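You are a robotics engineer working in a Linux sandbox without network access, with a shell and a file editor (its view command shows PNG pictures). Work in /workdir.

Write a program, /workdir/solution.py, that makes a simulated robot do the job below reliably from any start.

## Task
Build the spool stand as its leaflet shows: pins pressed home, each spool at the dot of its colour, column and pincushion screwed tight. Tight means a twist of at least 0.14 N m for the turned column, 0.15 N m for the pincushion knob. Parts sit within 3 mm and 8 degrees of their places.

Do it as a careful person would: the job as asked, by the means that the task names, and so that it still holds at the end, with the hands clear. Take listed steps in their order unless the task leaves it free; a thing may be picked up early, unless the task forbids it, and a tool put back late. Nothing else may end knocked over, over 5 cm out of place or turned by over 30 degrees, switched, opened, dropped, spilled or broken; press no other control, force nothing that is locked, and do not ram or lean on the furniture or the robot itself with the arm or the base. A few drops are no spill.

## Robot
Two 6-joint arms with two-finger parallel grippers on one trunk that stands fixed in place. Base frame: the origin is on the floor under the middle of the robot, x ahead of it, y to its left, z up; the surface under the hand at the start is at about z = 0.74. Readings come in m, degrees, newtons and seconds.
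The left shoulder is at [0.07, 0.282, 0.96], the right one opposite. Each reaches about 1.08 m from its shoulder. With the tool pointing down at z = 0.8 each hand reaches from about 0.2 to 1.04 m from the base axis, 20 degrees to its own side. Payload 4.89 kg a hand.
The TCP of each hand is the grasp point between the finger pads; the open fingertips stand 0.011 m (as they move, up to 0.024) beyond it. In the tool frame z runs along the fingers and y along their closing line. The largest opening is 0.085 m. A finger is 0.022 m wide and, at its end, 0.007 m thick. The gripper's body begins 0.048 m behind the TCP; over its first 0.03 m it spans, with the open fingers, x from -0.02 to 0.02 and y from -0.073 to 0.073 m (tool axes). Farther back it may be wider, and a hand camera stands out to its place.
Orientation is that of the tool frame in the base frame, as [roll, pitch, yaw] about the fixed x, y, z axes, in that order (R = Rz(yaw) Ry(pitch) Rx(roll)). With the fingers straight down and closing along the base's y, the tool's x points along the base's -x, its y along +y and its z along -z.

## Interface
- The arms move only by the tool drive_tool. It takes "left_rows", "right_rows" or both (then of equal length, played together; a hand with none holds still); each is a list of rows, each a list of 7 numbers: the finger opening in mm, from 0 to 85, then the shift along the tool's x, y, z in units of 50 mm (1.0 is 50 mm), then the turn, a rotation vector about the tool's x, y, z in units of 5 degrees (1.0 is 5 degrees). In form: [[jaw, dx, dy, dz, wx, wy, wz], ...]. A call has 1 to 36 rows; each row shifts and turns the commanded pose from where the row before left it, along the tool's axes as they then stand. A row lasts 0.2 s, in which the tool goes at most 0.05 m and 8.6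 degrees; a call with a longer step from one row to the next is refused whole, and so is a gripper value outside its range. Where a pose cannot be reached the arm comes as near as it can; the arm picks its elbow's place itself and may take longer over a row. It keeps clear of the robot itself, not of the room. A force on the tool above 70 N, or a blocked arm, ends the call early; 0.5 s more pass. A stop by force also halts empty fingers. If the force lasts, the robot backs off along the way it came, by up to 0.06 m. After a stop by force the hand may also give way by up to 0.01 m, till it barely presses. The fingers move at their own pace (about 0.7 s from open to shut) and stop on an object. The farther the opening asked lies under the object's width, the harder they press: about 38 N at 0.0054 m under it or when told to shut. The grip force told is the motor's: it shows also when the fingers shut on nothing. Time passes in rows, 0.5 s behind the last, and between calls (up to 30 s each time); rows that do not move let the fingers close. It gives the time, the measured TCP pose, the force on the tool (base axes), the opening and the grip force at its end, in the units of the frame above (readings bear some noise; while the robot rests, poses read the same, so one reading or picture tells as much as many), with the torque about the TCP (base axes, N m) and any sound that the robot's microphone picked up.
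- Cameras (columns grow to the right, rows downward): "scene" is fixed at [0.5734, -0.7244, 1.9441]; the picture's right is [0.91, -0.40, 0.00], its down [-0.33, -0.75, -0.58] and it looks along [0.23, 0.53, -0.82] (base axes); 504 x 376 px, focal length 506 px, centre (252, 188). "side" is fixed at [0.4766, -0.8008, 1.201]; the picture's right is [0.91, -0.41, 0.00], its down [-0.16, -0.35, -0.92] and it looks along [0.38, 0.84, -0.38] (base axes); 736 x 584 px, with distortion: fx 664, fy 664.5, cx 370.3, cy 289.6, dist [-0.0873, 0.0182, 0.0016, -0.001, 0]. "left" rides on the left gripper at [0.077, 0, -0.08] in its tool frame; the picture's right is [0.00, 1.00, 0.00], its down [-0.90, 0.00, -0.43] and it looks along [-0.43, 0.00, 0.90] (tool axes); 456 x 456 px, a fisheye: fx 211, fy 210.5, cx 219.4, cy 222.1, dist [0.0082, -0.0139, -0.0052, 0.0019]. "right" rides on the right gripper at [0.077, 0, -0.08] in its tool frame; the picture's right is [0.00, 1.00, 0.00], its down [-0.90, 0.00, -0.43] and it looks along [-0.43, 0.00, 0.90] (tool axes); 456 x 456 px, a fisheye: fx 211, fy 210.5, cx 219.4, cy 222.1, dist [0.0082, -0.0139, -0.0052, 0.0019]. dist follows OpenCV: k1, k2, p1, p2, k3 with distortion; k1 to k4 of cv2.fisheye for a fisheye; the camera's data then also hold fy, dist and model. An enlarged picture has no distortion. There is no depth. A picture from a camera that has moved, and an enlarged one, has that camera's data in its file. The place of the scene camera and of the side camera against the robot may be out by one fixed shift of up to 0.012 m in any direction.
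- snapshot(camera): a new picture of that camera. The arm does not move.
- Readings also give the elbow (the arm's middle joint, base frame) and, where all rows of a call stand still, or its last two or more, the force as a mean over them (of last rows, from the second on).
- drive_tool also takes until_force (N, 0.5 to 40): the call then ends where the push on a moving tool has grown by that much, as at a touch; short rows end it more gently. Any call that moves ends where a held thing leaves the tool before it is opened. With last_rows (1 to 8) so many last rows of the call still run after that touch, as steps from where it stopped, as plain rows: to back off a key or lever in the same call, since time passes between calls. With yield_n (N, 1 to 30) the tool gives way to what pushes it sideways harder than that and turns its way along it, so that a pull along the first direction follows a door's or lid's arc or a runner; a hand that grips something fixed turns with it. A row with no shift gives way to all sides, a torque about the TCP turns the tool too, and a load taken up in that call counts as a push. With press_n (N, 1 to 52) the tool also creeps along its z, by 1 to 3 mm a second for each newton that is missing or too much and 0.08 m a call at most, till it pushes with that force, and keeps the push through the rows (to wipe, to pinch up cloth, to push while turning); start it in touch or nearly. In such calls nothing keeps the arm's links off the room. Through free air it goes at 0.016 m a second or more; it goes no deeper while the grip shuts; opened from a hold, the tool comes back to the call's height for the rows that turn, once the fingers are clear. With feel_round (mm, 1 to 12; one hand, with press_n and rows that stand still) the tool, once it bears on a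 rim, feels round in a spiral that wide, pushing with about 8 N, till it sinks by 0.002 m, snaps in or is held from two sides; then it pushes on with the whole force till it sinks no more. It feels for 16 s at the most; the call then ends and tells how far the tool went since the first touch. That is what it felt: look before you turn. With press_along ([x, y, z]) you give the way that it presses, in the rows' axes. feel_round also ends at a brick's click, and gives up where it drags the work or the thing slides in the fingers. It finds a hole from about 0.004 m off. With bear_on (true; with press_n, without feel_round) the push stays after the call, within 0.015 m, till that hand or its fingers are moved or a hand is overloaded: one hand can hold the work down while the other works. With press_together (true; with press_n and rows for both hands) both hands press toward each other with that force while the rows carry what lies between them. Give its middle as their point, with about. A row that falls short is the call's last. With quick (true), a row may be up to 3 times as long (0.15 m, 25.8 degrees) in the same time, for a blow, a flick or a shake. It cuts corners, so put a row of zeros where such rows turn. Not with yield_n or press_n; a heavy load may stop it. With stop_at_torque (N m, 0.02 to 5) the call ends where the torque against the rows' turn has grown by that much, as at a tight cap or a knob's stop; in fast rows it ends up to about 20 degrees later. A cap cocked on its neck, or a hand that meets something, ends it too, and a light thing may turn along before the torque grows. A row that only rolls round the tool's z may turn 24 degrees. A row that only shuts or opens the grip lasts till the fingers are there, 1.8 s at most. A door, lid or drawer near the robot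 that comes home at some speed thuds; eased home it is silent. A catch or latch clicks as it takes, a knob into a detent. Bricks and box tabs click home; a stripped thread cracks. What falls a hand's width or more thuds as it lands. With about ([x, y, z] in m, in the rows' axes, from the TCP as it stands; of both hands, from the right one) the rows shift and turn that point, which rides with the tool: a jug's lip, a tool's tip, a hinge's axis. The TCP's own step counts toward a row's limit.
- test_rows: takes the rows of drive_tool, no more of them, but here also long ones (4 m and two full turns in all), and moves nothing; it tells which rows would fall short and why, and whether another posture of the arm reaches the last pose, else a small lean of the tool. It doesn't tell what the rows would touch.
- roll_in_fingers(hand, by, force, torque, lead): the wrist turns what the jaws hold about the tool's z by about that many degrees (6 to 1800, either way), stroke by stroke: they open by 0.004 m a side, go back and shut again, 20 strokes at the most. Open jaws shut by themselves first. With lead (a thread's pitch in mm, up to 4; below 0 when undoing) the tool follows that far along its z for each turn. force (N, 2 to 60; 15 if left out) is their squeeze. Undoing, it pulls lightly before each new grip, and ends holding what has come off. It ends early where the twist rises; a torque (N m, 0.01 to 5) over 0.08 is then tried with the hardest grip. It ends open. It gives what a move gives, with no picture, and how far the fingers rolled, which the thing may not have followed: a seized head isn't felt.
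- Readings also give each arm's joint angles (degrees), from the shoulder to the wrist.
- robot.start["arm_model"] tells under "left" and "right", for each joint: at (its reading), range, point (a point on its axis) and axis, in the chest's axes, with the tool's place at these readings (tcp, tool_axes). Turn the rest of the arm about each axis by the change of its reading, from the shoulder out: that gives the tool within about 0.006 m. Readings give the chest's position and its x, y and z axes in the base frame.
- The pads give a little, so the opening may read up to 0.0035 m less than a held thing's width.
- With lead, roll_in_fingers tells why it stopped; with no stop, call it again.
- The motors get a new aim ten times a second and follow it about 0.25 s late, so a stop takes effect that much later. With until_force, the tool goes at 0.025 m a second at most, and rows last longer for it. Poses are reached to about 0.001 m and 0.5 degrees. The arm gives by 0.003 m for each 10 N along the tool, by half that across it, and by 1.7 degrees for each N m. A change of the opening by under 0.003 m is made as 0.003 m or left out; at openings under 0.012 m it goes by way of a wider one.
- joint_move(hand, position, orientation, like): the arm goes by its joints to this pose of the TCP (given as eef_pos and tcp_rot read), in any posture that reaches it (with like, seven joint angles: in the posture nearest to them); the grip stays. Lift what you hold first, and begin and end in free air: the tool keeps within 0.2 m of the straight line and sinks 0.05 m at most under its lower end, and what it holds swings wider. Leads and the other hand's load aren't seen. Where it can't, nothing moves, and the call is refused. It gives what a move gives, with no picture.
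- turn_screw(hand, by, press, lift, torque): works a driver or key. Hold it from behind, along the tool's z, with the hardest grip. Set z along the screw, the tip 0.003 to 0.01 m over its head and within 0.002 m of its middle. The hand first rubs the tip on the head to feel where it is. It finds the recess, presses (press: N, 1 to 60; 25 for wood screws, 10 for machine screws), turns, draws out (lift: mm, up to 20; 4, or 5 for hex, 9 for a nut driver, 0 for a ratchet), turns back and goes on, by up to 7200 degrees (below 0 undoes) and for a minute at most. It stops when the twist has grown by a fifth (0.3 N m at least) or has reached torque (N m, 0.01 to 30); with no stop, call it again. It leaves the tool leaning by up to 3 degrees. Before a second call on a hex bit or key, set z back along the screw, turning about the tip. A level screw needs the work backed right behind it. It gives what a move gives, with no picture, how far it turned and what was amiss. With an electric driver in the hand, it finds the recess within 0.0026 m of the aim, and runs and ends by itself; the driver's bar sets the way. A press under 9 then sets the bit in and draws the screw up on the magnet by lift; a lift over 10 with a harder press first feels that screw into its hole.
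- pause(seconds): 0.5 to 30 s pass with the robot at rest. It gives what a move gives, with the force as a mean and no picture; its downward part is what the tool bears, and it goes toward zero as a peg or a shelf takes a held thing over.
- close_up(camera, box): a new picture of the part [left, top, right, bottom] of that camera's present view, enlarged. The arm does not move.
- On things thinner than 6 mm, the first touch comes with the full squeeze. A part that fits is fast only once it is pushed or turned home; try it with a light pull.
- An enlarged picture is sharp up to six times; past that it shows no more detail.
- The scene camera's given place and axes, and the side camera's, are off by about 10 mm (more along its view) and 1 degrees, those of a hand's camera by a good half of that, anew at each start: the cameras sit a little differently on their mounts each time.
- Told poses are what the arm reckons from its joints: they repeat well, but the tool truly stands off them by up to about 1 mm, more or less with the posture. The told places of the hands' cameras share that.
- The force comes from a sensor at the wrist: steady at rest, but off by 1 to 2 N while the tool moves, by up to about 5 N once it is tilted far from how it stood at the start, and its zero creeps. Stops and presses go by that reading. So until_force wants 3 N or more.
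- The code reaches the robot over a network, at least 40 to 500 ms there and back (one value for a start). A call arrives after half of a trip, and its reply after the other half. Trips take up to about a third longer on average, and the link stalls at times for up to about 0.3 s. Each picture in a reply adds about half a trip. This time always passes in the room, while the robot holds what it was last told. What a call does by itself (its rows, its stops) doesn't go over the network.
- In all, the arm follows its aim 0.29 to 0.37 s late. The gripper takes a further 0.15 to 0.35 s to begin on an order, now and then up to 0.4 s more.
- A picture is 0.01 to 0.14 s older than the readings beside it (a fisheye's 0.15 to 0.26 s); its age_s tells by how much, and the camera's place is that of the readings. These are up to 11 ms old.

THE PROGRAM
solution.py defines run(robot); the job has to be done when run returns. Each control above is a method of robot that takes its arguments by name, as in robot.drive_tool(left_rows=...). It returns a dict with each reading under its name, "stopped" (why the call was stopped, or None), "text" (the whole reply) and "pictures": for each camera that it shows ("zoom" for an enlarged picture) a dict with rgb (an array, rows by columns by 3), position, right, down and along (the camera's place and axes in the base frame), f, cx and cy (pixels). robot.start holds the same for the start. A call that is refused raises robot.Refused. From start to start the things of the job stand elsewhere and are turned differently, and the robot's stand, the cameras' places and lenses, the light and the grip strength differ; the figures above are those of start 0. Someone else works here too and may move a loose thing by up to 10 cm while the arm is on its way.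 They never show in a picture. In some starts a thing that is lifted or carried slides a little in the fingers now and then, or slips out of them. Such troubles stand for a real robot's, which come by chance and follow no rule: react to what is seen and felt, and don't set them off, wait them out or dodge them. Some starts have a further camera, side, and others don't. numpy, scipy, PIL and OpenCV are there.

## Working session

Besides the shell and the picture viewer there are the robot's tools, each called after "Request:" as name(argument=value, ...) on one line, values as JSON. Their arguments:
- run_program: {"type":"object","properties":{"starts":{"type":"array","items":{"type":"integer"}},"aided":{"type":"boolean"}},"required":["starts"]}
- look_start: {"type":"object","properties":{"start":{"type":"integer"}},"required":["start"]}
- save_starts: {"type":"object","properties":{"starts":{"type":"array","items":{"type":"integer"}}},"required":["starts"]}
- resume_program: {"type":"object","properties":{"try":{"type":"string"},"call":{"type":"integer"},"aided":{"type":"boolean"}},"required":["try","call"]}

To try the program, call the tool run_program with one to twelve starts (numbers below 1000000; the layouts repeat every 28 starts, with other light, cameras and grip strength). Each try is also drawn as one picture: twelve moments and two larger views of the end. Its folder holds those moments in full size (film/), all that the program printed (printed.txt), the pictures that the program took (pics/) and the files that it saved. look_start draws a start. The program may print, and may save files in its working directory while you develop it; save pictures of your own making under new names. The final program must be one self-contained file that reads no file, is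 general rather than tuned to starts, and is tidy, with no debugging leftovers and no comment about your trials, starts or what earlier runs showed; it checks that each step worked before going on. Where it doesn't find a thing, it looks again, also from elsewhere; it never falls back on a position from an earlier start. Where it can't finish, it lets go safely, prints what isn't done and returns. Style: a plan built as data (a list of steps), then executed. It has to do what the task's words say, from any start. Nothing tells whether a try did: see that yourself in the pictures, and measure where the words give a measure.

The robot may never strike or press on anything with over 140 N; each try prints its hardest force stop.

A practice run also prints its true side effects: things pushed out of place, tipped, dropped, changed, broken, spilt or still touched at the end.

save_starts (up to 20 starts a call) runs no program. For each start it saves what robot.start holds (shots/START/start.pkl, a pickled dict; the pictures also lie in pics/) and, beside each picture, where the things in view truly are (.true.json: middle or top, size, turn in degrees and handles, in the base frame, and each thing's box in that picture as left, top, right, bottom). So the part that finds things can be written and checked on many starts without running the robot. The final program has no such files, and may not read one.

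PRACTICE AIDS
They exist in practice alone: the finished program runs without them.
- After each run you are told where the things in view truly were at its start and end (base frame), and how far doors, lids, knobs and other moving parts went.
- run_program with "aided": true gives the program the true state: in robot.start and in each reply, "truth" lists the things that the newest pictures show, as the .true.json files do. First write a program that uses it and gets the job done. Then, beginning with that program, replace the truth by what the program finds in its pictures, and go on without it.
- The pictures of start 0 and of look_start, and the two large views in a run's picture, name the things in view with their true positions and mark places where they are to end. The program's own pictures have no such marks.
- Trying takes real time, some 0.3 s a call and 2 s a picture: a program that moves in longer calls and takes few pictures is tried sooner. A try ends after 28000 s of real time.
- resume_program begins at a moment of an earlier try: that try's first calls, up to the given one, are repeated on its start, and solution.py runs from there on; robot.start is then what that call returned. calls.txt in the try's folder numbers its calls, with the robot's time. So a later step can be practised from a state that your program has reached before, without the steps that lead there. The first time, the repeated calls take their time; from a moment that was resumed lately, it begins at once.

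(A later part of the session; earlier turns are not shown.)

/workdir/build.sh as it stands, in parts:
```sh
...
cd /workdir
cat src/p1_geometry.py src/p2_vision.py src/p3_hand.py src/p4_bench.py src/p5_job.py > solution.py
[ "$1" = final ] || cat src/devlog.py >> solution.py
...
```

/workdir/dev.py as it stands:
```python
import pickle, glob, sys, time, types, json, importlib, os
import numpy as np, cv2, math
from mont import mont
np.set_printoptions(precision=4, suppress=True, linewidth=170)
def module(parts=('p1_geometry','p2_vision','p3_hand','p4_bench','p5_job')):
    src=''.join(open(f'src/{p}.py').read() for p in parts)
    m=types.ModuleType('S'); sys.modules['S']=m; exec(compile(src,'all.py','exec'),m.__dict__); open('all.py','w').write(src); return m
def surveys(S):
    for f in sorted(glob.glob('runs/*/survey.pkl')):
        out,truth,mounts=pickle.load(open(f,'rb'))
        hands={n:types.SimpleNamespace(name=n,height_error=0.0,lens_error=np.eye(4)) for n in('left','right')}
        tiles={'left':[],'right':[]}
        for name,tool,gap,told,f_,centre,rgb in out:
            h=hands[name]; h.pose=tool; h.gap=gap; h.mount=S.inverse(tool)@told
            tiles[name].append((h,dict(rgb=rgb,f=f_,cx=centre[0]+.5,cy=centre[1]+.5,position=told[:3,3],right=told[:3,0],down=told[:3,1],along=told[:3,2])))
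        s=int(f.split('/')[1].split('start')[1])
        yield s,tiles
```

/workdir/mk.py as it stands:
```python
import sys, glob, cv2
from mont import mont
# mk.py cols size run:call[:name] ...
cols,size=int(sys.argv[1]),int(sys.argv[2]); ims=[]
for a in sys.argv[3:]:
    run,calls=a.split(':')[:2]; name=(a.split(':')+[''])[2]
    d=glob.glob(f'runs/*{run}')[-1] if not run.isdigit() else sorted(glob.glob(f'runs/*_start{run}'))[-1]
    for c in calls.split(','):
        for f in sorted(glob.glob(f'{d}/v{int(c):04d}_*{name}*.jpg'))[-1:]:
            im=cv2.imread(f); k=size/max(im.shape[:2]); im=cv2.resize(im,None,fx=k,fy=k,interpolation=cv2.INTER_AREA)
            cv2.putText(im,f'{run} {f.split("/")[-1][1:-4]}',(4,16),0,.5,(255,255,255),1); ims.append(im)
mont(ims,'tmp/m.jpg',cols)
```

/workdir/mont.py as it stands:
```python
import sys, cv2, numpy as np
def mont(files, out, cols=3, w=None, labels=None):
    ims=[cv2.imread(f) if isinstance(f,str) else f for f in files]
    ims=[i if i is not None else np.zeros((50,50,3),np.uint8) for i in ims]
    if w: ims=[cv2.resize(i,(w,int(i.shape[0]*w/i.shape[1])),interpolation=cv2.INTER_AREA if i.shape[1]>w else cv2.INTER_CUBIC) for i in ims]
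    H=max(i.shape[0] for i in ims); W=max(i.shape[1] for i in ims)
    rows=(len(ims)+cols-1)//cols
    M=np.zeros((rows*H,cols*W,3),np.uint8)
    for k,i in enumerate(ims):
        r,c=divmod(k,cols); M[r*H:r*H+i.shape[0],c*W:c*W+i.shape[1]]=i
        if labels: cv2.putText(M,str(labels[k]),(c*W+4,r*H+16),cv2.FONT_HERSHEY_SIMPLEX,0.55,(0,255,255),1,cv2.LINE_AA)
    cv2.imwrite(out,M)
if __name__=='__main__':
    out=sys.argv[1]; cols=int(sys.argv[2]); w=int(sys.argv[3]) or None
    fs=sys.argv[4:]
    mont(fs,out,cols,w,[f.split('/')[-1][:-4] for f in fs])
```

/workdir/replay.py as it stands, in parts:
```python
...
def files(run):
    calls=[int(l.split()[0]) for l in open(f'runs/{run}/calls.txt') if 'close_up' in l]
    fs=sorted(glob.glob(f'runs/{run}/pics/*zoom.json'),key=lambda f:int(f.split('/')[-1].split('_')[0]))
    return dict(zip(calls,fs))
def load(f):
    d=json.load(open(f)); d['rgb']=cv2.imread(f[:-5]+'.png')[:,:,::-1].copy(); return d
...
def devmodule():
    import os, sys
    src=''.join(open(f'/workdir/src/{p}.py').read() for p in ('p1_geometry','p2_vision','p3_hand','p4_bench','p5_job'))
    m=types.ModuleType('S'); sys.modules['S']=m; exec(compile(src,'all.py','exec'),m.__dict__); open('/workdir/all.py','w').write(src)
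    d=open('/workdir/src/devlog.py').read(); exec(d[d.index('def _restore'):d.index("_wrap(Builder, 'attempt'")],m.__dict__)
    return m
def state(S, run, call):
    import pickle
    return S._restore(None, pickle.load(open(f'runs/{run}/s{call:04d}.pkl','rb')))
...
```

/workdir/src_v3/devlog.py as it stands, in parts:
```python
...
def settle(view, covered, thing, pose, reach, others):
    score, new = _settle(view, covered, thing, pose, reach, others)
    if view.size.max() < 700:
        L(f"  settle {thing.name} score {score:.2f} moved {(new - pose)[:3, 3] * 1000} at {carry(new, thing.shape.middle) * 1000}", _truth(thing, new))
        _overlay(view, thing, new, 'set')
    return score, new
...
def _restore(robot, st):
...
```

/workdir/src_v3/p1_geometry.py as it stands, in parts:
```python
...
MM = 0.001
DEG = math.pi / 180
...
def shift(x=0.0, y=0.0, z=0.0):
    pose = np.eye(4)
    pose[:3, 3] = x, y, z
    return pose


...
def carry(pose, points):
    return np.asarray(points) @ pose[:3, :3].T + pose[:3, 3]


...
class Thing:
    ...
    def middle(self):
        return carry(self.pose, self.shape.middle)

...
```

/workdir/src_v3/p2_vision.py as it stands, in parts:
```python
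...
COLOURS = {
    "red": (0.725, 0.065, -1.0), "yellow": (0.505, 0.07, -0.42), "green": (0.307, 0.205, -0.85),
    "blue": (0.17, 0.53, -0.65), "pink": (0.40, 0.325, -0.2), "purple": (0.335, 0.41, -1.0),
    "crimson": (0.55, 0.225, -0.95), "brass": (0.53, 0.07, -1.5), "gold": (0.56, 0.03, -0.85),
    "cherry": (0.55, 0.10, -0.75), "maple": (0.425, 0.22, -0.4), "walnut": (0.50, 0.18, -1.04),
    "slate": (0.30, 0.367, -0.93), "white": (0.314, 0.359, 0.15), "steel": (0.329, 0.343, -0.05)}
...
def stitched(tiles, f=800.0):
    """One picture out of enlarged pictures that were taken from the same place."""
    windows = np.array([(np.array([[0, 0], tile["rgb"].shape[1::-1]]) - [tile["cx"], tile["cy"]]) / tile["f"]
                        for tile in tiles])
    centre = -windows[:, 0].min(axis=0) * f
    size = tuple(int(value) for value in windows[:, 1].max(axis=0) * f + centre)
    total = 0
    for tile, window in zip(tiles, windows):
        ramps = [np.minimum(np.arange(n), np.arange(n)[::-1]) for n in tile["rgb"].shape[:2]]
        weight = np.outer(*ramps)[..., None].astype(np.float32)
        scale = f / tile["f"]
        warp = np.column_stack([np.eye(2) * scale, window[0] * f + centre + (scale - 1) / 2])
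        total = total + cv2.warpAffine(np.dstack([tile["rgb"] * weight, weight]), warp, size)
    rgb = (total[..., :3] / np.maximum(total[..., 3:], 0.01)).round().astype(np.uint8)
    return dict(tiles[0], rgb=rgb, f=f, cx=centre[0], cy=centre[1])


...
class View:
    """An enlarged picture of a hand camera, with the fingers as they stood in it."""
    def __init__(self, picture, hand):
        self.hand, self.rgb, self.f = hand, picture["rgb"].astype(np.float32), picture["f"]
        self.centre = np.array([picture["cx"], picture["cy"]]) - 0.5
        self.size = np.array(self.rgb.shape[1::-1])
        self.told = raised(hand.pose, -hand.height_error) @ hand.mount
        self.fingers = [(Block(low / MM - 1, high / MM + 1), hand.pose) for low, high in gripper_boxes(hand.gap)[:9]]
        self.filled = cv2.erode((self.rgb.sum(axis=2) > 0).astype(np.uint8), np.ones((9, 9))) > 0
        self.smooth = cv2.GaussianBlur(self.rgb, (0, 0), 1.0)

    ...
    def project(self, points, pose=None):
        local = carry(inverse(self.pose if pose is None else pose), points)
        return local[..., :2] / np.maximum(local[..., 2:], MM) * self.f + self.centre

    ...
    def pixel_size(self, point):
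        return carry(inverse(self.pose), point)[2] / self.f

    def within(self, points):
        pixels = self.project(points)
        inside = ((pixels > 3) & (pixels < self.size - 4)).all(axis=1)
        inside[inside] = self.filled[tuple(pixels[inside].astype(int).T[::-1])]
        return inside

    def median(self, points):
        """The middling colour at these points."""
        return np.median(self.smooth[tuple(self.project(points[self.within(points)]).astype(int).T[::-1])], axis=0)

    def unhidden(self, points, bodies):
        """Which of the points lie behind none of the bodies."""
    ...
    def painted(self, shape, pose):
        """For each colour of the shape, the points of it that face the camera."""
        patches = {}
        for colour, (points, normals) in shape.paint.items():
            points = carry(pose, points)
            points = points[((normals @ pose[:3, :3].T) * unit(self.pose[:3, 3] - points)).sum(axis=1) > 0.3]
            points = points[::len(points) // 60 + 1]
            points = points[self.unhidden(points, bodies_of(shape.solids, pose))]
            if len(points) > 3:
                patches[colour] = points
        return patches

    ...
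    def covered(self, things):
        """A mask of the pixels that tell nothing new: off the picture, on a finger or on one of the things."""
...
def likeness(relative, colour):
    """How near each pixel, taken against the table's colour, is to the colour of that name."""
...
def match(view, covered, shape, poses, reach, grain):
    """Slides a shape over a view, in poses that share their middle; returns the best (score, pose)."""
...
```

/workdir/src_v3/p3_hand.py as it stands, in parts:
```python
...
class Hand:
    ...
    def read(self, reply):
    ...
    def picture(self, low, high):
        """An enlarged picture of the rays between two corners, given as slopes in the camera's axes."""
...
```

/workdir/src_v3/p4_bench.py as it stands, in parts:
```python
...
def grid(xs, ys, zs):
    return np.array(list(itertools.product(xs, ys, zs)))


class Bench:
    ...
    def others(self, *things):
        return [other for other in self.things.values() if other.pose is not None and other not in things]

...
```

```bash
cd /workdir; for s in 303 305 307 309; do echo == $s; grep -E "settle column|take column|recognise column|TROUBLE.*column" runs/012_start$s/log.txt | cut -c1-170 | sed -n '1,12p'; done; echo == 311;  grep -E "(settle|recognise) (red|yellow)" runs/012_start311/log.txt | cut -c1-170 | head
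```

```text
== 303
[16 13s]   recognise column 0.47 [1095.   157.7  755.7] tipped 90 truth-est [-4.  -0.7  0.3] tilt 90
[32 60s]   recognise column 0.30 [867.9  41.3 755.6] tipped 90 truth-est [223.1 115.7   0.4] tilt 90
[48 90s]   recognise column 0.57 [1095.7  158.6  755.3] tipped 90 truth-est [-4.7 -1.6  0.7] tilt 90
[90 209s]   recognise column 0.55 [1094.5  159.2  755.8] tipped 90 truth-est [-3.5 -2.2  0.2] tilt 90
[114 273s]   recognise column 1.00 [1089.7  159.5  755.6] tipped 90 truth-est [ 1.3 -2.5  0.4] tilt 90
[136 345s]  take column left slant 135 for stand [712.6 217.5 755.8]
[139 359s]   settle column score 0.49 moved [ 0.6 -1.8 -0.1] at [1090.3  157.7  755.5] truth-est [ 0.7 -0.7  0.5] tilt 90
[139 359s]   settle column score 0.38 moved [ 0.8 -1.6 -0.1] at [1068.7  187.1  755.5] truth-est [ 22.3 -30.1   0.5] tilt 90
[152 389s]  take column left slant 45 for stand [ 610. -120.  740.]
[154 396s]   settle column score 0.48 moved [-0.8 11.6  0.6] at [639.4 252.3 756.4] truth-est [ 3.6 -1.3 -0.4] tilt 90
[154 396s]   settle column score 0.53 moved [-4.2 12.1 -0.3] at [670.9 241.8 755.5] truth-est [-27.9   9.2   0.5] tilt 90
[154 396s] TROUBLE the column lies otherwise than it seemed to
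== 305
[16 14s]   recognise column 0.66 [976.  197.4 755.4] tipped 90 truth-est [ -1.  -14.4   0.6] tilt 90
[58 152s]   recognise column 0.65 [975.  184.5 755.7] tipped 90 truth-est [-0.  -1.5  0.3] tilt 90
[58 152s]  take column left slant 105 for stand [708.9 117.9 755.8]
[61 192s]   settle column score 0.54 moved [-1.6 -4.7 -0.6] at [973.8 181.  755.1] truth-est [1.2 2.  0.9] tilt 90
[61 192s]   settle column score 0.49 moved [-0.9 -2.5 -0.7] at [939.2 192.8 755. ] truth-est [35.8 -9.8  1. ] tilt 90
[73 221s]  take column left slant 45 for stand [610. 120. 740.]
[75 232s]   settle column score 0.63 moved [2.4 1.8 0.1] at [642.5 151.8 755.9] truth-est [-0.5  0.2  0.1] tilt 90
[75 232s]   settle column score 0.64 moved [2.8 1.7 0. ] at [675.9 136.3 755.8] truth-est [-33.9  15.7   0.2] tilt 90
[75 232s] TROUBLE the column lies otherwise than it seemed to
[91 246s]   recognise column 1.00 [675.5 137.4 755.4] tipped 90 truth-est [-33.5  14.6   0.6] tilt 90
[91 246s]  take column right slant -60 for stand [610. 150. 740.]
[93 265s]   settle column score 0.45 moved [-0.3 -1.1 -0.7] at [675.3 136.5 754.7] truth-est [-33.3  15.5   1.3] tilt 90
== 307
[16 14s]   recognise column 0.75 [931.9 153.4 756.2] tipped 90 truth-est [-3.9  2.6 -0.2] tilt 90
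[58 154s]   recognise column 0.55 [930.8 158.1 755.6] tipped 90 truth-est [-2.8 -2.1  0.4] tilt 90
[68 208s]  take column left slant -90 for stand [ 710.2 -150.9  755.8]
[71 223s]   settle column score 0.16 moved [-6.7 21.9 -0. ] at [926.7 182.5 755.6] truth-est [-40.7  66.5   0.4] tilt 90
[71 223s]   settle column score 0.18 moved [12.2  8.3  0.1] at [919.6 194.4 755.7] truth-est [-33.6  54.6   0.3] tilt 90
[71 223s] TROUBLE the column is not where it was
[88 242s]   recognise column 0.63 [886.9 248.5 755.3] tipped 90 truth-est [-0.9  0.5  0.7] tilt 90
[88 242s]  take column left slant -60 for stand [610. 150. 740.]
[91 276s]   settle column score 0.59 moved [-0.8  1.2 -0.7] at [885.8 249.6 754.6] truth-est [ 0.2 -0.6  1.4] tilt 90
[91 276s]   settle column score 0.44 moved [-1.   1.1 -0.5] at [878.9 285.4 754.8] truth-est [  7.1 -36.4   1.2] tilt 90
[104 307s]  take column left slant 0 for screw [721.6  31.4 764.4]
[106 312s]   settle column score 0.52 moved [-1.   1.  -0.4] at [609.  151.  815.6] truth-est [-0.   0.   0.4]
== 309
[16 13s]   recognise column 0.67 [1015.3   25.1  755.7] tipped 90 truth-est [10.7 11.9  0.3] tilt 90
[58 147s]   recognise column 0.66 [1026.5   37.1  755.6] tipped 90 truth-est [-0.5 -0.1  0.4] tilt 90
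[67 200s]  take column left slant 45 for stand [640. 120. 740.]
[70 215s]   settle column score 0.50 moved [-0.3 -0.9  0.4] at [1026.6   36.3  756. ] truth-est [-0.6  0.7  0. ] tilt 90
[70 215s]   settle column score 0.50 moved [ 0.4 -1.2  0.1] at [1033.7    0.   755.7] truth-est [-7.7 37.   0.3] tilt 90
[70 215s] TROUBLE the column lies otherwise than it seemed to
[87 232s]   recognise column 1.00 [1036.6    0.9  755.5] tipped 90 truth-est [-10.6  36.1   0.5] tilt 90
[87 232s] TROUBLE the column cannot be taken and set down
[103 254s]   recognise column 1.00 [1033.1    1.   755.3] tipped 90 truth-est [-7.1 36.   0.7] tilt 90
[103 254s] TROUBLE the column cannot be taken and set down
[119 277s]   recognise column 1.00 [1038.3    1.8  755.1] tipped 90 truth-est [-12.3  35.2   0.9] tilt 90
[119 277s] TROUBLE the column cannot be taken and set down
== 311
[58 169s]   recognise red spool 0.50 [ 687.8 -115.3  764.6] tipped 0 truth-est [ 190.2 -255.7    0.4]
[58 169s]   recognise yellow spool 0.00 
[74 222s]   recognise yellow spool 0.00 
[90 256s]   recognise yellow spool 0.00 
[92 273s]   settle red spool score 0.83 moved [-1.7 -0.7  0.3] at [ 686.1 -116.   764.8] truth-est [ 191.9 -255.     0.2]
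[295 784s]   settle red spool score 0.48 moved [0.6 0.2 0.5] at [ 610.6 -179.8  765.3] truth-est [ 267.4 -191.2   -0.3]
[327 840s]   recognise yellow spool 0.00 
[343 869s]   recognise yellow spool 0.00 
[359 897s]   recognise yellow spool 0.00 
[375 920s]   recognise yellow spool 0.00 
```

```bash
cd /workdir; python mk.py 4 450 311:58,92,295 301:531 303:154 305:75 309:70 307:71 >/dev/null; ls runs/012_start311/v00*pano*; grep recognise runs/012_start311/log.txt | sed -n 1,22p | cut -c1-120
```

```text
runs/012_start311/v0008_pano.jpg
runs/012_start311/v0016_pano.jpg
runs/012_start311/v0050_pano.jpg
runs/012_start311/v0058_pano.jpg
runs/012_start311/v0066_pano.jpg
runs/012_start311/v0074_pano.jpg
runs/012_start311/v0082_pano.jpg
runs/012_start311/v0090_pano.jpg
[16 17s]   recognise leaflet 0.55 [1063.4 -297.   781.8] tipped 0 
[16 17s]   recognise base 0.70 [ 851.7 -140.8  753.1] tipped 0 truth-est [11.3 10.8 -1.6] yaw -85.0 est -175.5
[16 17s]   recognise rack 0.63 [626.5 135.6 753.5] tipped 0 
[16 17s]   recognise column 0.62 [970.3  91.1 756.1] tipped 90 truth-est [ 7.7  7.9 -0.1] tilt 90
[58 169s]   recognise leaflet 0.58 [1073.1 -277.6  781.4] tipped 0 
[58 169s]   recognise base 0.72 [ 863.3 -130.2  752.1] tipped 0 truth-est [-0.3  0.2 -0.6] yaw -85.0 est -175.1
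[58 169s]   recognise rack 0.65 [638.7 142.1 752.9] tipped 0 
[58 169s]   recognise column 0.64 [979.   98.8 755.2] tipped 90 truth-est [-1.   0.2  0.8] tilt 90
[58 169s]   recognise deck 0.67 [898.2 319.9 752.9] tipped 0 truth-est [-0.2  0.1  0.1] yaw -122.0 est 148.3
[58 169s]   recognise red spool 0.50 [ 687.8 -115.3  764.6] tipped 0 truth-est [ 190.2 -255.7    0.4]
[58 169s]   recognise yellow spool 0.00 
[58 169s]   recognise green spool 0.69 [ 573.8 -284.1  764.7] tipped 0 truth-est [-0.8 -0.9  0.3]
[58 169s]   recognise blue spool 0.58 [ 854.3 -277.4  764.6] tipped 0 truth-est [-1.3  1.4  0.4]
[58 169s]   recognise pink spool 0.71 [ 728.5 -282.1  764.5] tipped 0 truth-est [-1.5 -0.9  0.5]
[58 169s]   recognise knob 0.66 [787.6  62.  758.6] tipped 0 truth-est [-0.6 -1.   0.4]
[58 169s]   recognise bobbin 1 0.48 [1002.3 -295.6  745.6] tipped 0 truth-est [-0.3  0.6  0.4]
[58 169s]   recognise bobbin 2 0.48 [1071.1 -415.6  745.7] tipped 0 truth-est [-0.1 -1.4  0.3]
[58 169s]   recognise thimble 0.47 [ 926.6 -438.4  751.2] tipped 0 truth-est [-0.6 -0.6 -0.2]
[74 222s]   recognise yellow spool 0.00 
[74 222s]   recognise bobbin 1 0.60 [1001.2 -294.7  745.7] tipped 0 truth-est [ 0.8 -0.3  0.3]
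[74 222s]   recognise bobbin 2 0.52 [1069.9 -415.8  745.8] tipped 0 truth-est [ 1.1 -1.2  0.2]
[74 222s]   recognise thimble 0.40 [ 929.  -440.2  751. ] tipped 0 truth-est [-3.   1.2  0. ]
```

View /workdir/tmp/m.jpg

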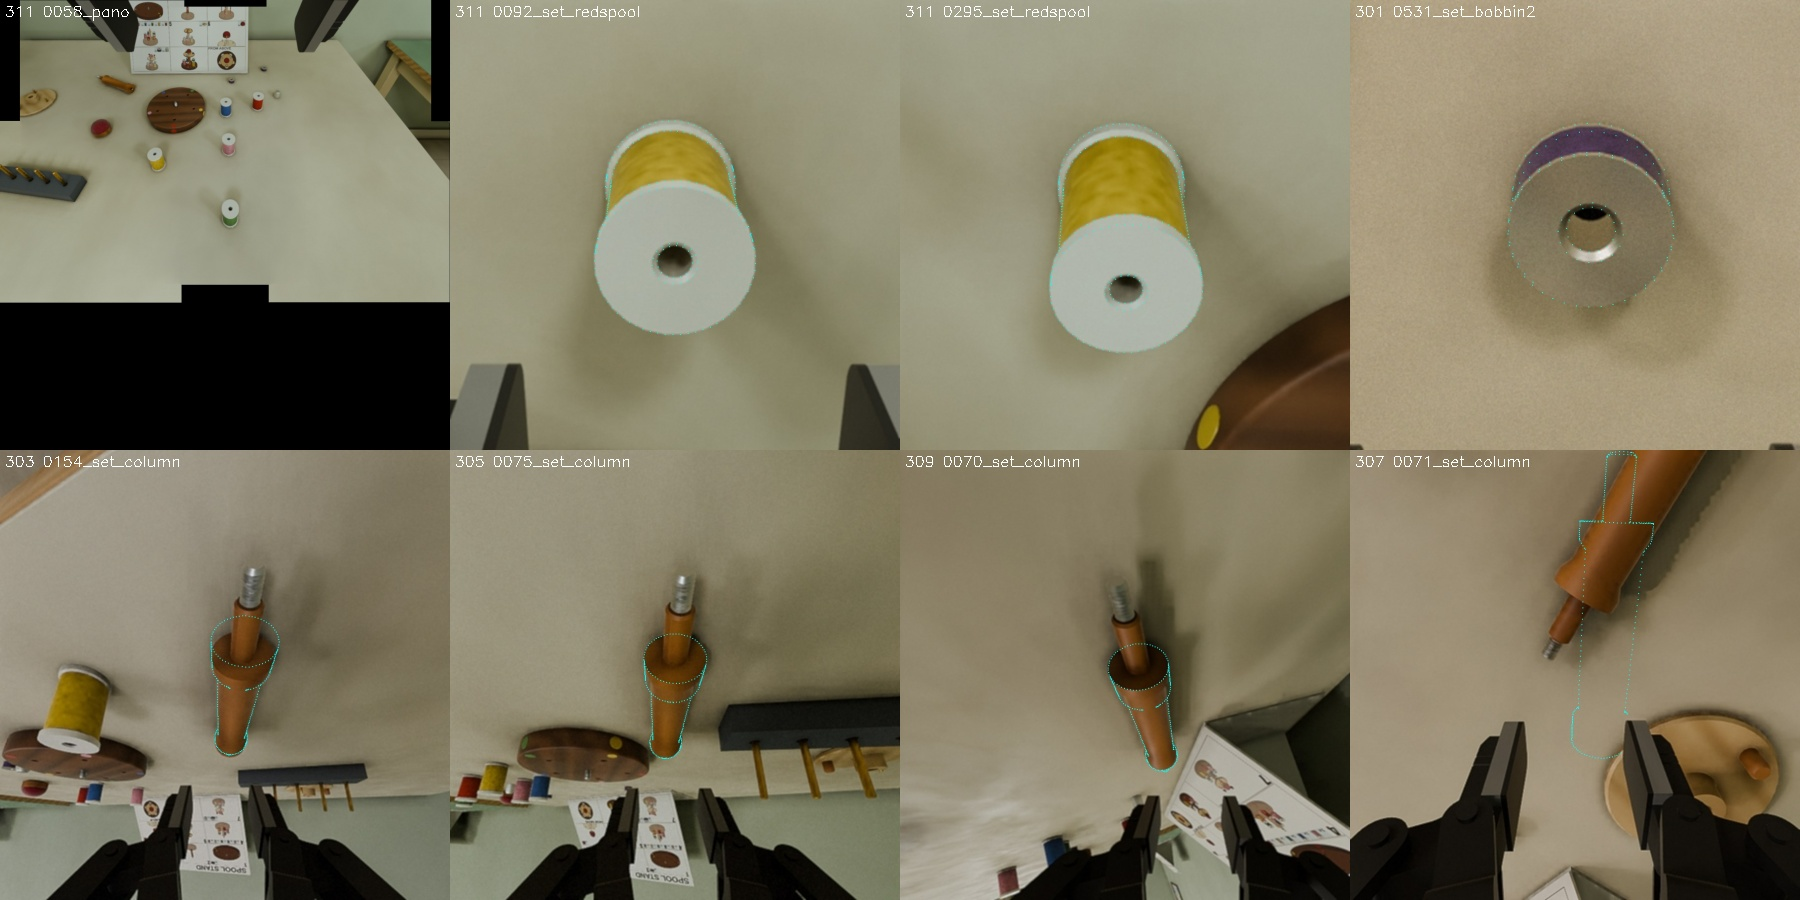

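```bash
cd /workdir; cat > shot.py <<'EOF'
"""Exact replay of a picture with the state that the program had when it took it."""
from dev import *; import replay, re, functools
S=replay.devmodule(); MM=S.MM; DEG=S.DEG
def rundir(start): return sorted(glob.glob(f'runs/*_start{start}'))[-1][5:]
def shot(start,call,pano=False):
    run=rundir(start) if isinstance(start,int) else start
    st=pickle.load(open(f'runs/{run}/p{call:04d}.pkl','rb')); b=S._restore(None,st); h=b.bench.hands[st['looker']=='right']
    F=replay.files(run)
    v=S.View(S.stitched([replay.load(F[c]) for c in range(call-5,call+1)]) if pano else replay.load(F[call]),h)
    if h.table_colour is None: h.table_colour=v.median(S.grid(np.arange(0.58,1,0.015),np.arange(-0.4,0.4,0.025),[S.TABLE]))
    h.look=lambda *a:v
    return b,h,v
def lines(pattern,batch='012'):
    for d in sorted(glob.glob(f'runs/{batch}_start*')):
        for l in open(d+'/log.txt'):
            m=re.match(r'\[(\d+) \d+s\] +(.*)',l)
            if m and (q:=re.match(pattern,m[2])): yield d[5:],int(m[1]),q
EOF
cat > /tmp/t.py <<'EOF'
from shot import *
for s,c,n in((301,531,'bobbin 2'),(302,524,'bobbin 1'),(306,485,'bobbin 2'),(311,92,'red spool')):
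    b,h,v=shot(s,c); t=b.bench.things[n]
    sc,p=S.settle(v,v.covered([]),t,t.pose,.014,b.bench.others(t)); print(s,sc,h.table_colour,v.rgb.shape,v.pixel_size(t.middle))
    for col,pts in v.painted(t.shape,p).items():
        px=v.project(pts).astype(int); rgb=v.rgb[px[:,1],px[:,0]]; rel=rgb/h.table_colour
        print('  ',col,len(pts),np.median(rgb,0),np.median(rel/rel.sum(1,keepdims=True),0),np.log(np.median(rel.mean(1))),S.likeness(rel,col).mean())
b,h,v=shot(311,58,True); b0,h0,v0=shot(311,50,True)
t=b.bench.things['red spool']
for vv in(v0,v):
  for xy in((.878,-.371),(.687,-.117)):
    sc,p=S.settle(vv,vv.covered([]),t,S.shift(*xy,.74),.01,[]); print(xy,sc,vv.hand.table_colour)
    for col,pts in vv.painted(t.shape,p).items():
        pts=pts[vv.within(pts)]
        if len(pts)==0: continue
        px=vv.project(pts).astype(int); rgb=vv.rgb[px[:,1],px[:,0]]; rel=rgb/vv.hand.table_colour
        print('  ',col,len(pts),np.median(rgb,0),np.median(rel/rel.sum(1,keepdims=True),0),np.log(np.median(rel.mean(1))),S.likeness(rel,col).mean())
EOF
OMP_NUM_THREADS=1 PYTHONPATH=. python /tmp/t.py
```

```text
Traceback (most recent call last):
  File "/tmp/t.py", line 1, in <module>
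    from shot import *
  File "/workdir/shot.py", line 2, in <module>
    from dev import *; import replay, re, functools
    ^^^^^^^^^^^^^^^^^
  File "/workdir/dev.py", line 2, in <module>
    import numpy as np, cv2, math
ModuleNotFoundError: No module named 'cv2'
```

```bash
cd /workdir; echo $PYTHONPATH; cp /tmp/t.py t_x.py; OMP_NUM_THREADS=1 python t_x.py
```

```text
301 0.0 [167.3631 153.3133 124.648 ] (456, 456, 3) 0.00012645380778805365
   purple 18 [74.  54.5 75. ] [0.3134 0.2548 0.4315] -0.7620844 0.588855
302 0.0 [182.6628 177.2624 150.8226] (456, 456, 3) 0.00012637503809336835
   purple 24 [80.  61.5 88. ] [0.3217 0.2551 0.4242] -0.78298944 0.75822425
306 0.0 [164.6937 150.7667 123.9027] (456, 456, 3) 0.0001269544250662082
   purple 26 [70. 51. 72.] [0.3177 0.2536 0.4311] -0.79774016 0.6017309
311 0.8343749046325684 [148.3749 146.9906 120.7317] (456, 456, 3) 0.00022220201242035878
   white 25 [169. 175. 161.] [0.311  0.3249 0.3641] 0.1978544 0.9501676
(0.878, -0.371) 0.0 [155.9955 138.3266 107.8502]
(0.687, -0.117) 0.4924575090408325 [155.9955 138.3266 107.8502]
   red 48 [131.5  99.    2. ] [0.5404 0.446  0.0135] -0.60406727 0.1811669
   white 25 [190. 178. 159.] [0.3071 0.3224 0.3706] 0.28243357 0.74706984
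(0.878, -0.371) 0.6457902789115906 [148.3749 146.9906 120.7317]
   red 56 [120.5  31.5   6. ] [0.7511 0.2031 0.0487] -1.0482004 0.5388879
   white 25 [164. 170. 157.] [0.3103 0.3247 0.3651] 0.17177968 0.9506642
(0.687, -0.117) 0.4952862560749054 [148.3749 146.9906 120.7317]
   red 40 [155.  130.   14.5] [0.5084 0.4323 0.0587] -0.36498258 0.08739285
   white 25 [165. 171. 158.] [0.3103 0.3245 0.3651] 0.17788805 0.9498808
```

```bash
cd /workdir; cat > t_x.py <<'EOF'
from shot import *
import warnings; warnings.simplefilter('error')
b,h,v=shot(301,531); t=b.bench.things['bobbin 2']
m=S.match
def match(*a):
    r=m(*a); print('match',a[4:],r[0]); return r
S.match=match
sc,p=S.settle(v,v.covered([]),t,t.pose,.014,b.bench.others(t))
print(v.project(S.carry(p,t.shape.middle)),v.size,v.filled.mean()); cv2.imwrite('tmp/m.jpg',np.hstack([v.rgb[:,:,::-1].astype(np.uint8),np.dstack([v.filled*255]*3).astype(np.uint8)]))
EOF
OMP_NUM_THREADS=1 python t_x.py; W=150 ./lg 012_start302 300 308;  W=150 ./lg 012_start303 90 98; grep -B8 "touched" runs/012_start305/log.txt | cut -c1-190; grep -A22 "touched" runs/012_start305/log.txt | grep deck | cut -c1-150;  grep -A22 "missed" runs/012_start30[23]/log.txt | grep "recognise yellow" | cut -c1-170
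```

```text
match (0.014, np.float64(0.0007)) 0.574785053730011
match (0.0, np.float64(0.00046666666666666666)) 0.0
[243.4655 216.9885] [456 456] 0.9976867882425362
[300 773s] settle yellow spool score 0.74 moved [-1.4 1.1 0.1] at [ 753.8 -116.8 764.8] truth-est [ 0.2 -0.2 0.2]
[301 775s] r n3 [ 753.8 -116.8 852.4] roll -61.8 F [-0.3 -0.1 0.8] Tz 0.02 gap 45.9 
[302 777s] r n3 [ 753.8 -116.8 852.5] roll -61.8 F [-0.5 -0.2 0.7] Tz 0.02 gap 45.9 
[303 781s] r n14 {until_force: 5} [ 753.9 -116.8 793.1] roll -61.8 F [-0.3 0.2 0.3] Tz 0.01 gap 45.9 
[304 783s] r n1 [ 754. -116.7 792.7] roll -61.6 F [-0.4 -0.1 0.5] Tz 0.01 gap 0.0 
[305 785s] r n1 [ 754. -116.7 792.7] roll -61.6 F [-0.3 -0.1 0.4] Tz 0.01 gap 46.5 
[305 785s] TROUBLE the fingers missed the yellow spool
[305 785s] PREPARE
[308 796s] l n1 [ 467.7 239.9 1179.7] roll 7.4 F [ 0.9 -0.1 0.1] Tz 0.02 gap 85.2 
[90 209s] recognise leaflet 0.54 [1197.1 -196.4 781.5] tipped 0 
[90 209s] recognise base 0.75 [878.9 49.4 752.7] tipped 0 truth-est [-0.9 -0.4 -1.2] yaw -69.0 est -159.6
[90 209s] recognise rack 0.55 [918.6 305.7 753.1] tipped 0 
[90 209s] recognise column 0.55 [1094.5 159.2 755.8] tipped 90 truth-est [-3.5 -2.2 0.2] tilt 90
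[90 209s] recognise deck 0.64 [1104.2 349.1 752.8] tipped 0 truth-est [ 3.8 -2.1 0.2] yaw 180.0 est 90.1
[90 209s] recognise red spool 0.68 [ 938.3 -233.7 764.5] tipped 0 truth-est [-3.3 -0.3 0.5]
[90 209s] recognise yellow spool 0.69 [715.5 20.5 764.6] tipped 0 truth-est [-2.5 -1.5 0.4]
[90 209s] recognise green spool 0.68 [ 741.4 -331.8 764.6] tipped 0 truth-est [-1.4 -0.2 0.4]
[90 209s] recognise blue spool 0.68 [ 903.3 -158.3 764.6] tipped 0 truth-est [-3.3 -0.7 0.4]
[90 209s] recognise pink spool 0.69 [ 991.8 -103.7 764.6] tipped 0 truth-est [-3.8 -0.3 0.4]
[90 209s] recognise knob 0.69 [ 843.5 -282.5 758.7] tipped 0 truth-est [-1.5 -0.5 0.3]
[90 209s] recognise bobbin 1 0.52 [ 725.8 -149.9 745.7] tipped 0 truth-est [-0.8 -1.1 0.3]
[90 209s] recognise bobbin 2 0.60 [ 822.2 -420.1 745.7] tipped 0 truth-est [-1.2 0.1 0.3]
[90 209s] recognise thimble 0.51 [ 718.6 -101.3 751.3] tipped 0 truth-est [-1.6 -0.7 -0.3]
[90 209s] STEP base
[90 209s] take yellow spool right slant 0 for stand [610. 150. 740.]
[92 245s] settle yellow spool score 0.75 moved [-1.9 -1.3 -0.1] at [713.6 19.2 764.5] truth-est [-0.6 -0.2 0.5]
[93 247s] r n3 [714.1 18.8 852.8] roll -5.7 F [-0.1 -0.1 0.2] Tz 0.0 gap 46.0 
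[94 248s] r n3 [714.1 18.8 852.8] roll -5.7 F [-0. -0.2 0.3] Tz 0.0 gap 46.0 
[95 252s] r n15 {until_force: 5} [714.2 18.8 793.2] roll -5.7 F [-0.3 -0.5 0.6] Tz 0.01 gap 46.0 
[96 254s] r n1 [714.2 18.9 793.3] roll -5.7 F [-0.3 -0.5 0.6] Tz 0.01 gap 0.0 
[97 255s] r n1 [714.2 18.9 793.3] roll -5.7 F [-0.3 -0.5 0.7] Tz 0.01 gap 46.0 
[97 255s] TROUBLE the fingers missed the yellow spool
[97 255s] PREPARE
[372 904s]   fit base share 0.75 moved [-0.1 -0.3  0.1] turned [0.  0.  0.1] at [738.1  -5.1 752.1] truth-est [-0.1  0.1 -0.6] yaw 137.0 est 46.8
[373 904s]   fit pink spool share 0.94 moved [0.8 0.2 0.1] turned [ 0.   0.1 -0. ] at [787.7 -27.9 789. ] truth-est [ 0.3 -0.1  0. ]
[373 904s] STEP deck
[373 904s]  take deck left slant 0 for rest [738.1  -5.1 880.1]
[376 918s]   settle deck score 0.64 moved [ 0.1 -0.4  0.3] at [888.3 340.7 752.9] truth-est [0.7 0.3 0.1] yaw 4.0 est -85.9
[377 920s]     l n3  [888.1 341.1 846.5] roll -149.7 F [ 0.6 -0.2  0.3] Tz 0.01 gap 45.6 gf 0.0  
[378 924s]     l n17 {'until_force': 5} [888.  340.9 784.8] roll -149.7 F [ 0.9 -0.6  1.6] Tz -0.01 gap 43.7 gf 0.1 stopped in row 16 (left hand): the force on the tool changed by as much as
[379 926s]     l n4  [887.9 341.1 814.6] roll -149.7 F [ 0.6 -0.2  0. ] Tz -0.01 gap 43.2 gf 0.1  
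[379 926s] TROUBLE the fingers touched something beside the deck
[379 926s] TROUBLE the fingers touched something beside the deck
[396 943s]   recognise deck 0.63 [940.  298.9 753.1] tipped 0 truth-est [-2.  -0.9 -0.1] yaw 2.0 est -87.8
[396 943s] STEP deck
[396 943s]  take deck left slant 0 for rest [738.4  -4.2 880.2]
[399 966s]   settle deck score 0.62 moved [-2.2 -1.2 -0.2] at [937.8 297.7 752.9] truth-est [0.2 0.3 0.1] yaw 2.0 est -87.6
[406 982s]   fit deck in hand share 0.79 moved [-0.3  0.   0. ] turned [ 0.   0.2 -0.1] at [739.1  -4.  963.9] truth-est [-0.1 -0.   0.1] yaw 139.0 es
runs/012_start302/log.txt-[323 806s]   recognise yellow spool 0.64 [ 805.  -147.7  764.7] tipped 0 truth-est [-1.  -0.3  0.3]
runs/012_start303/log.txt-[114 273s]   recognise yellow spool 0.49 [766.8  31.4 764.7] tipped 0 truth-est [-0.8 -0.4  0.3]Exception ignored in: <_io.FileIO name='runs/012_start301/p0531.pkl' mode='rb' closefd=True>
Traceback (most recent call last):
  File "/workdir/shot.py", line 7, in shot
    st=pickle.load(open(f'runs/{run}/p{call:04d}.pkl','rb')); b=S._restore(None,st); h=b.bench.hands[st['looker']=='right']
ResourceWarning: unclosed file <_io.BufferedReader name='runs/012_start301/p0531.pkl'>
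Exception ignored in: <_io.FileIO name='runs/012_start301/calls.txt' mode='rb' closefd=True>
Traceback (most recent call last):
  File "/workdir/replay.py", line 13, in files
    calls=[int(l.split()[0]) for l in open(f'runs/{run}/calls.txt') if 'close_up' in l]
ResourceWarning: unclosed file <_io.TextIOWrapper name='runs/012_start301/calls.txt' mode='r' encoding='UTF-8'>
Exception ignored in: <_io.FileIO name='runs/012_start301/pics/584_zoom.json' mode='rb' closefd=True>
Traceback (most recent call last):
  File "/workdir/replay.py", line 17, in load
    d=json.load(open(f)); d['rgb']=cv2.imread(f[:-5]+'.png')[:,:,::-1].copy(); return d
ResourceWarning: unclosed file <_io.TextIOWrapper name='runs/012_start301/pics/584_zoom.json' mode='r' encoding='UTF-8'>
```

```bash
cd /workdir; python - <<'EOF'
s=open('src/p2_vision.py').read()
s=s.replace('''    return dict(tiles[0], rgb=rgb, f=f, cx=centre[0], cy=centre[1])''','''    return dict(tiles[0], rgb=rgb, blank=total[..., 3] == 0, f=f, cx=centre[0], cy=centre[1])''')
s=s.replace('''        self.filled = cv2.erode((self.rgb.sum(axis=2) > 0).astype(np.uint8), np.ones((9, 9))) > 0''','''        self.filled = cv2.dilate(np.float32(picture.get("blank", np.zeros(self.size[::-1]))), np.ones((9, 9))) == 0''')
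s=s.replace('''.sum(axis=1) > 0.3]''','''.sum(axis=1) > 0.17]''')
open('src/p2_vision.py','w').write(s)
EOF
cat > t_col2.py <<'EOF'
from shot import *
import collections
out=collections.defaultdict(list)
def add(tag,v,t,p,run,call):
    for col,pts in v.painted(t.shape,p).items():
        pts=pts[v.within(pts)]; pts=pts[v.unhidden(pts,v.fingers)]
        if len(pts)<4: continue
        px=v.project(pts).astype(int); rel=v.smooth[px[:,1],px[:,0]]/v.hand.table_colour
        out[col].append((tag,t.name,run,call,rel))
seen=set()
for run,call,q in lines(r'settle (.*?) score (\S+) .* truth-est \[(.*?)\]'):
    if (run,call) in seen or np.abs(np.array(q[3].split(),float)).max()>4 or call<58: continue
    seen.add((run,call))
    b,h,v=shot(run,call); t=b.bench.things[q[1]]
    sc,p=S.settle(v,v.covered([]),t,t.pose,.014,b.bench.others(t)); add('hover',v,t,p,run,call)
for d in sorted(glob.glob('runs/012_*')):
    run=d[5:]; first=min(int(f[-8:-4]) for f in glob.glob(d+'/s*.pkl') if pickle.load(open(f,'rb'))['fresh']); known=replay.state(S,run,first).bench
    for f in sorted(glob.glob(d+'/v*_pano.jpg'))[2:]:
        call=int(f.split('/v')[1][:4])
        if call>first: break
        b,h,v=shot(run,call,True)
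        for t in known.others():
            if t.host is None and not (run.endswith('311') and 'red' in t.name) and v.within(t.middle[None])[0]:
                sc,p=S.settle(v,v.covered([]),t,t.pose,.008,known.others(t)); add('pano',v,t,p,run,call)
pickle.dump(dict(out),open('tmp/colours.pkl','wb'))
EOF
time OMP_NUM_THREADS=1 python t_col2.py; cat > t_col3.py <<'EOF'
from shot import *
out=pickle.load(open('tmp/colours.pkl','rb'))
def chroma(rel):
    s=rel/rel.sum(-1,keepdims=True); return (s[...,0]-(s[...,1]+s[...,2])/2)+1j*math.sqrt(3)/2*(s[...,1]-s[...,2])
for col,rows in out.items():
  for name in sorted({r[1].split()[0] if 'spool' not in r[1] else 'spool' for r in rows}):
    R=[r for r in rows if name in r[1]]
    c=np.array([complex(np.median(chroma(r[4]).real),np.median(chroma(r[4]).imag)) for r in R]); L=np.array([np.log(np.median(r[4].mean(1))) for r in R])
    m=complex(np.median(c.real),np.median(c.imag)); rot=c*abs(m)/m
    like=np.array([S.likeness(r[4],col).mean() for r in R]); red,blue,light=S.COLOURS[col]; mc=chroma(np.array([red,1-red-blue,blue]))
    print(f'{col:8}{name:8} n{len(R):3} hue {np.angle(m)/DEG:6.1f} ({np.angle(mc)/DEG:6.1f}) sat {abs(m):.3f} ({abs(mc):.3f}) rad',np.percentile(rot.real,[5,95]).round(3),'tan',np.percentile(rot.imag,[5,95]).round(3),'light',np.percentile(L,[5,50,95]).round(2),light,'like',np.percentile(like,[5,50]).round(2))
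EOF
python t_col3.py
```

```text
walnut  base     n 75 hue   26.4 (  25.9) sat 0.258 (0.278) rad [0.214 0.295] tan [-0.015  0.009] light [-1.22 -1.08 -0.97] -1.04 like [0.6  0.78]
walnut  leaflet  n 33 hue   18.5 (  25.9) sat 0.184 (0.278) rad [0.136 0.226] tan [-0.01  0.01] light [-1.37 -1.14 -0.98] -1.04 like [0.22 0.4 ]
red     base     n 74 hue   12.1 (  12.1) sat 0.605 (0.601) rad [0.485 0.702] tan [-0.05   0.018] light [-1.05 -0.9  -0.71] -1.0 like [0.56 0.81]
red     spool    n 41 hue   11.5 (  12.1) sat 0.525 (0.601) rad [0.433 0.651] tan [-0.039  0.024] light [-1.28 -1.01 -0.85] -1.0 like [0.44 0.54]
yellow  base     n 72 hue   49.6 (  50.1) sat 0.320 (0.401) rad [0.221 0.415] tan [-0.011  0.016] light [-0.41 -0.26 -0.17] -0.42 like [0.22 0.66]
yellow  spool    n 54 hue   49.9 (  50.1) sat 0.418 (0.401) rad [0.291 0.479] tan [-0.008  0.01 ] light [-0.77 -0.47 -0.3 ] -0.42 like [0.38 0.58]
green   base     n 69 hue  104.5 (  99.2) sat 0.239 (0.248) rad [0.189 0.283] tan [-0.037  0.028] light [-0.93 -0.79 -0.66] -0.85 like [0.56 0.78]
green   spool    n 36 hue  100.0 (  99.2) sat 0.204 (0.248) rad [0.148 0.263] tan [-0.036  0.019] light [-1.24 -0.87 -0.62] -0.85 like [0.34 0.6 ]
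blue    base     n 70 hue -141.8 (-140.9) sat 0.342 (0.316) rad [0.256 0.392] tan [-0.014  0.025] light [-0.74 -0.57 -0.45] -0.65 like [0.6  0.69]
blue    spool    n 53 hue -139.9 (-140.9) sat 0.288 (0.316) rad [0.244 0.34 ] tan [-0.014  0.009] light [-1.05 -0.72 -0.57] -0.65 like [0.41 0.6 ]
pink    base     n 73 hue  -34.3 ( -23.4) sat 0.087 (0.109) rad [0.068 0.11 ] tan [-0.008  0.013] light [-0.19 -0.05  0.05] -0.2 like [0.51 0.68]
pink    spool    n 45 hue  -22.9 ( -23.4) sat 0.105 (0.109) rad [0.087 0.135] tan [-0.01   0.051] light [-0.58 -0.24 -0.09] -0.2 like [0.32 0.71]
cherry  column   n 71 hue   31.8 (  33.7) sat 0.346 (0.391) rad [0.258 0.447] tan [-0.02   0.022] light [-1.04 -0.81 -0.57] -0.75 like [0.39 0.56]
cherry  deck     n 44 hue   35.0 (  33.7) sat 0.420 (0.391) rad [0.294 0.496] tan [-0.021  0.012] light [-1.37 -0.92 -0.67] -0.75 like [0.35 0.7 ]
white   leaflet  n 33 hue -133.3 (-136.3) sat 0.049 (0.040) rad [0.036 0.062] tan [-0.002  0.002] light [0.09 0.19 0.29] 0.15 like [0.51 0.69]
white   spool    n233 hue -135.8 (-136.3) sat 0.041 (0.040) rad [0.03  0.056] tan [-0.001  0.002] light [0.06 0.17 0.28] 0.15 like [0.81 0.95]
maple   deck     n 47 hue   40.3 (  40.4) sat 0.183 (0.180) rad [0.144 0.223] tan [-0.008  0.007] light [-0.58 -0.41 -0.22] -0.4 like [0.5  0.77]
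crimson knob     n 58 hue   -2.4 (  -0.0) sat 0.291 (0.325) rad [0.245 0.339] tan [-0.019  0.015] light [-1.18 -0.97 -0.78] -0.95 like [0.3  0.44]
purple  bobbin   n118 hue  -93.3 ( -88.9) sat 0.089 (0.134) rad [0.045 0.156] tan [-0.016  0.018] light [-1.2  -0.88 -0.67] -1.0 like [0.24 0.44]
steel   thimble  n 47 hue   56.3 (-116.6) sat 0.016 (0.015) rad [-0.008  0.029] tan [-0.004  0.006] light [-0.24 -0.14 -0.06] -0.05 like [0.25 0.42]
slate   rack     n 30 hue -144.7 (-149.5) sat 0.070 (0.058) rad [0.032 0.082] tan [-0.014  0.004] light [-1.24 -0.98 -0.81] -0.93 like [0.54 0.73]
real	2m28.984s
user	2m33.361s
sys	0m3.792s
```

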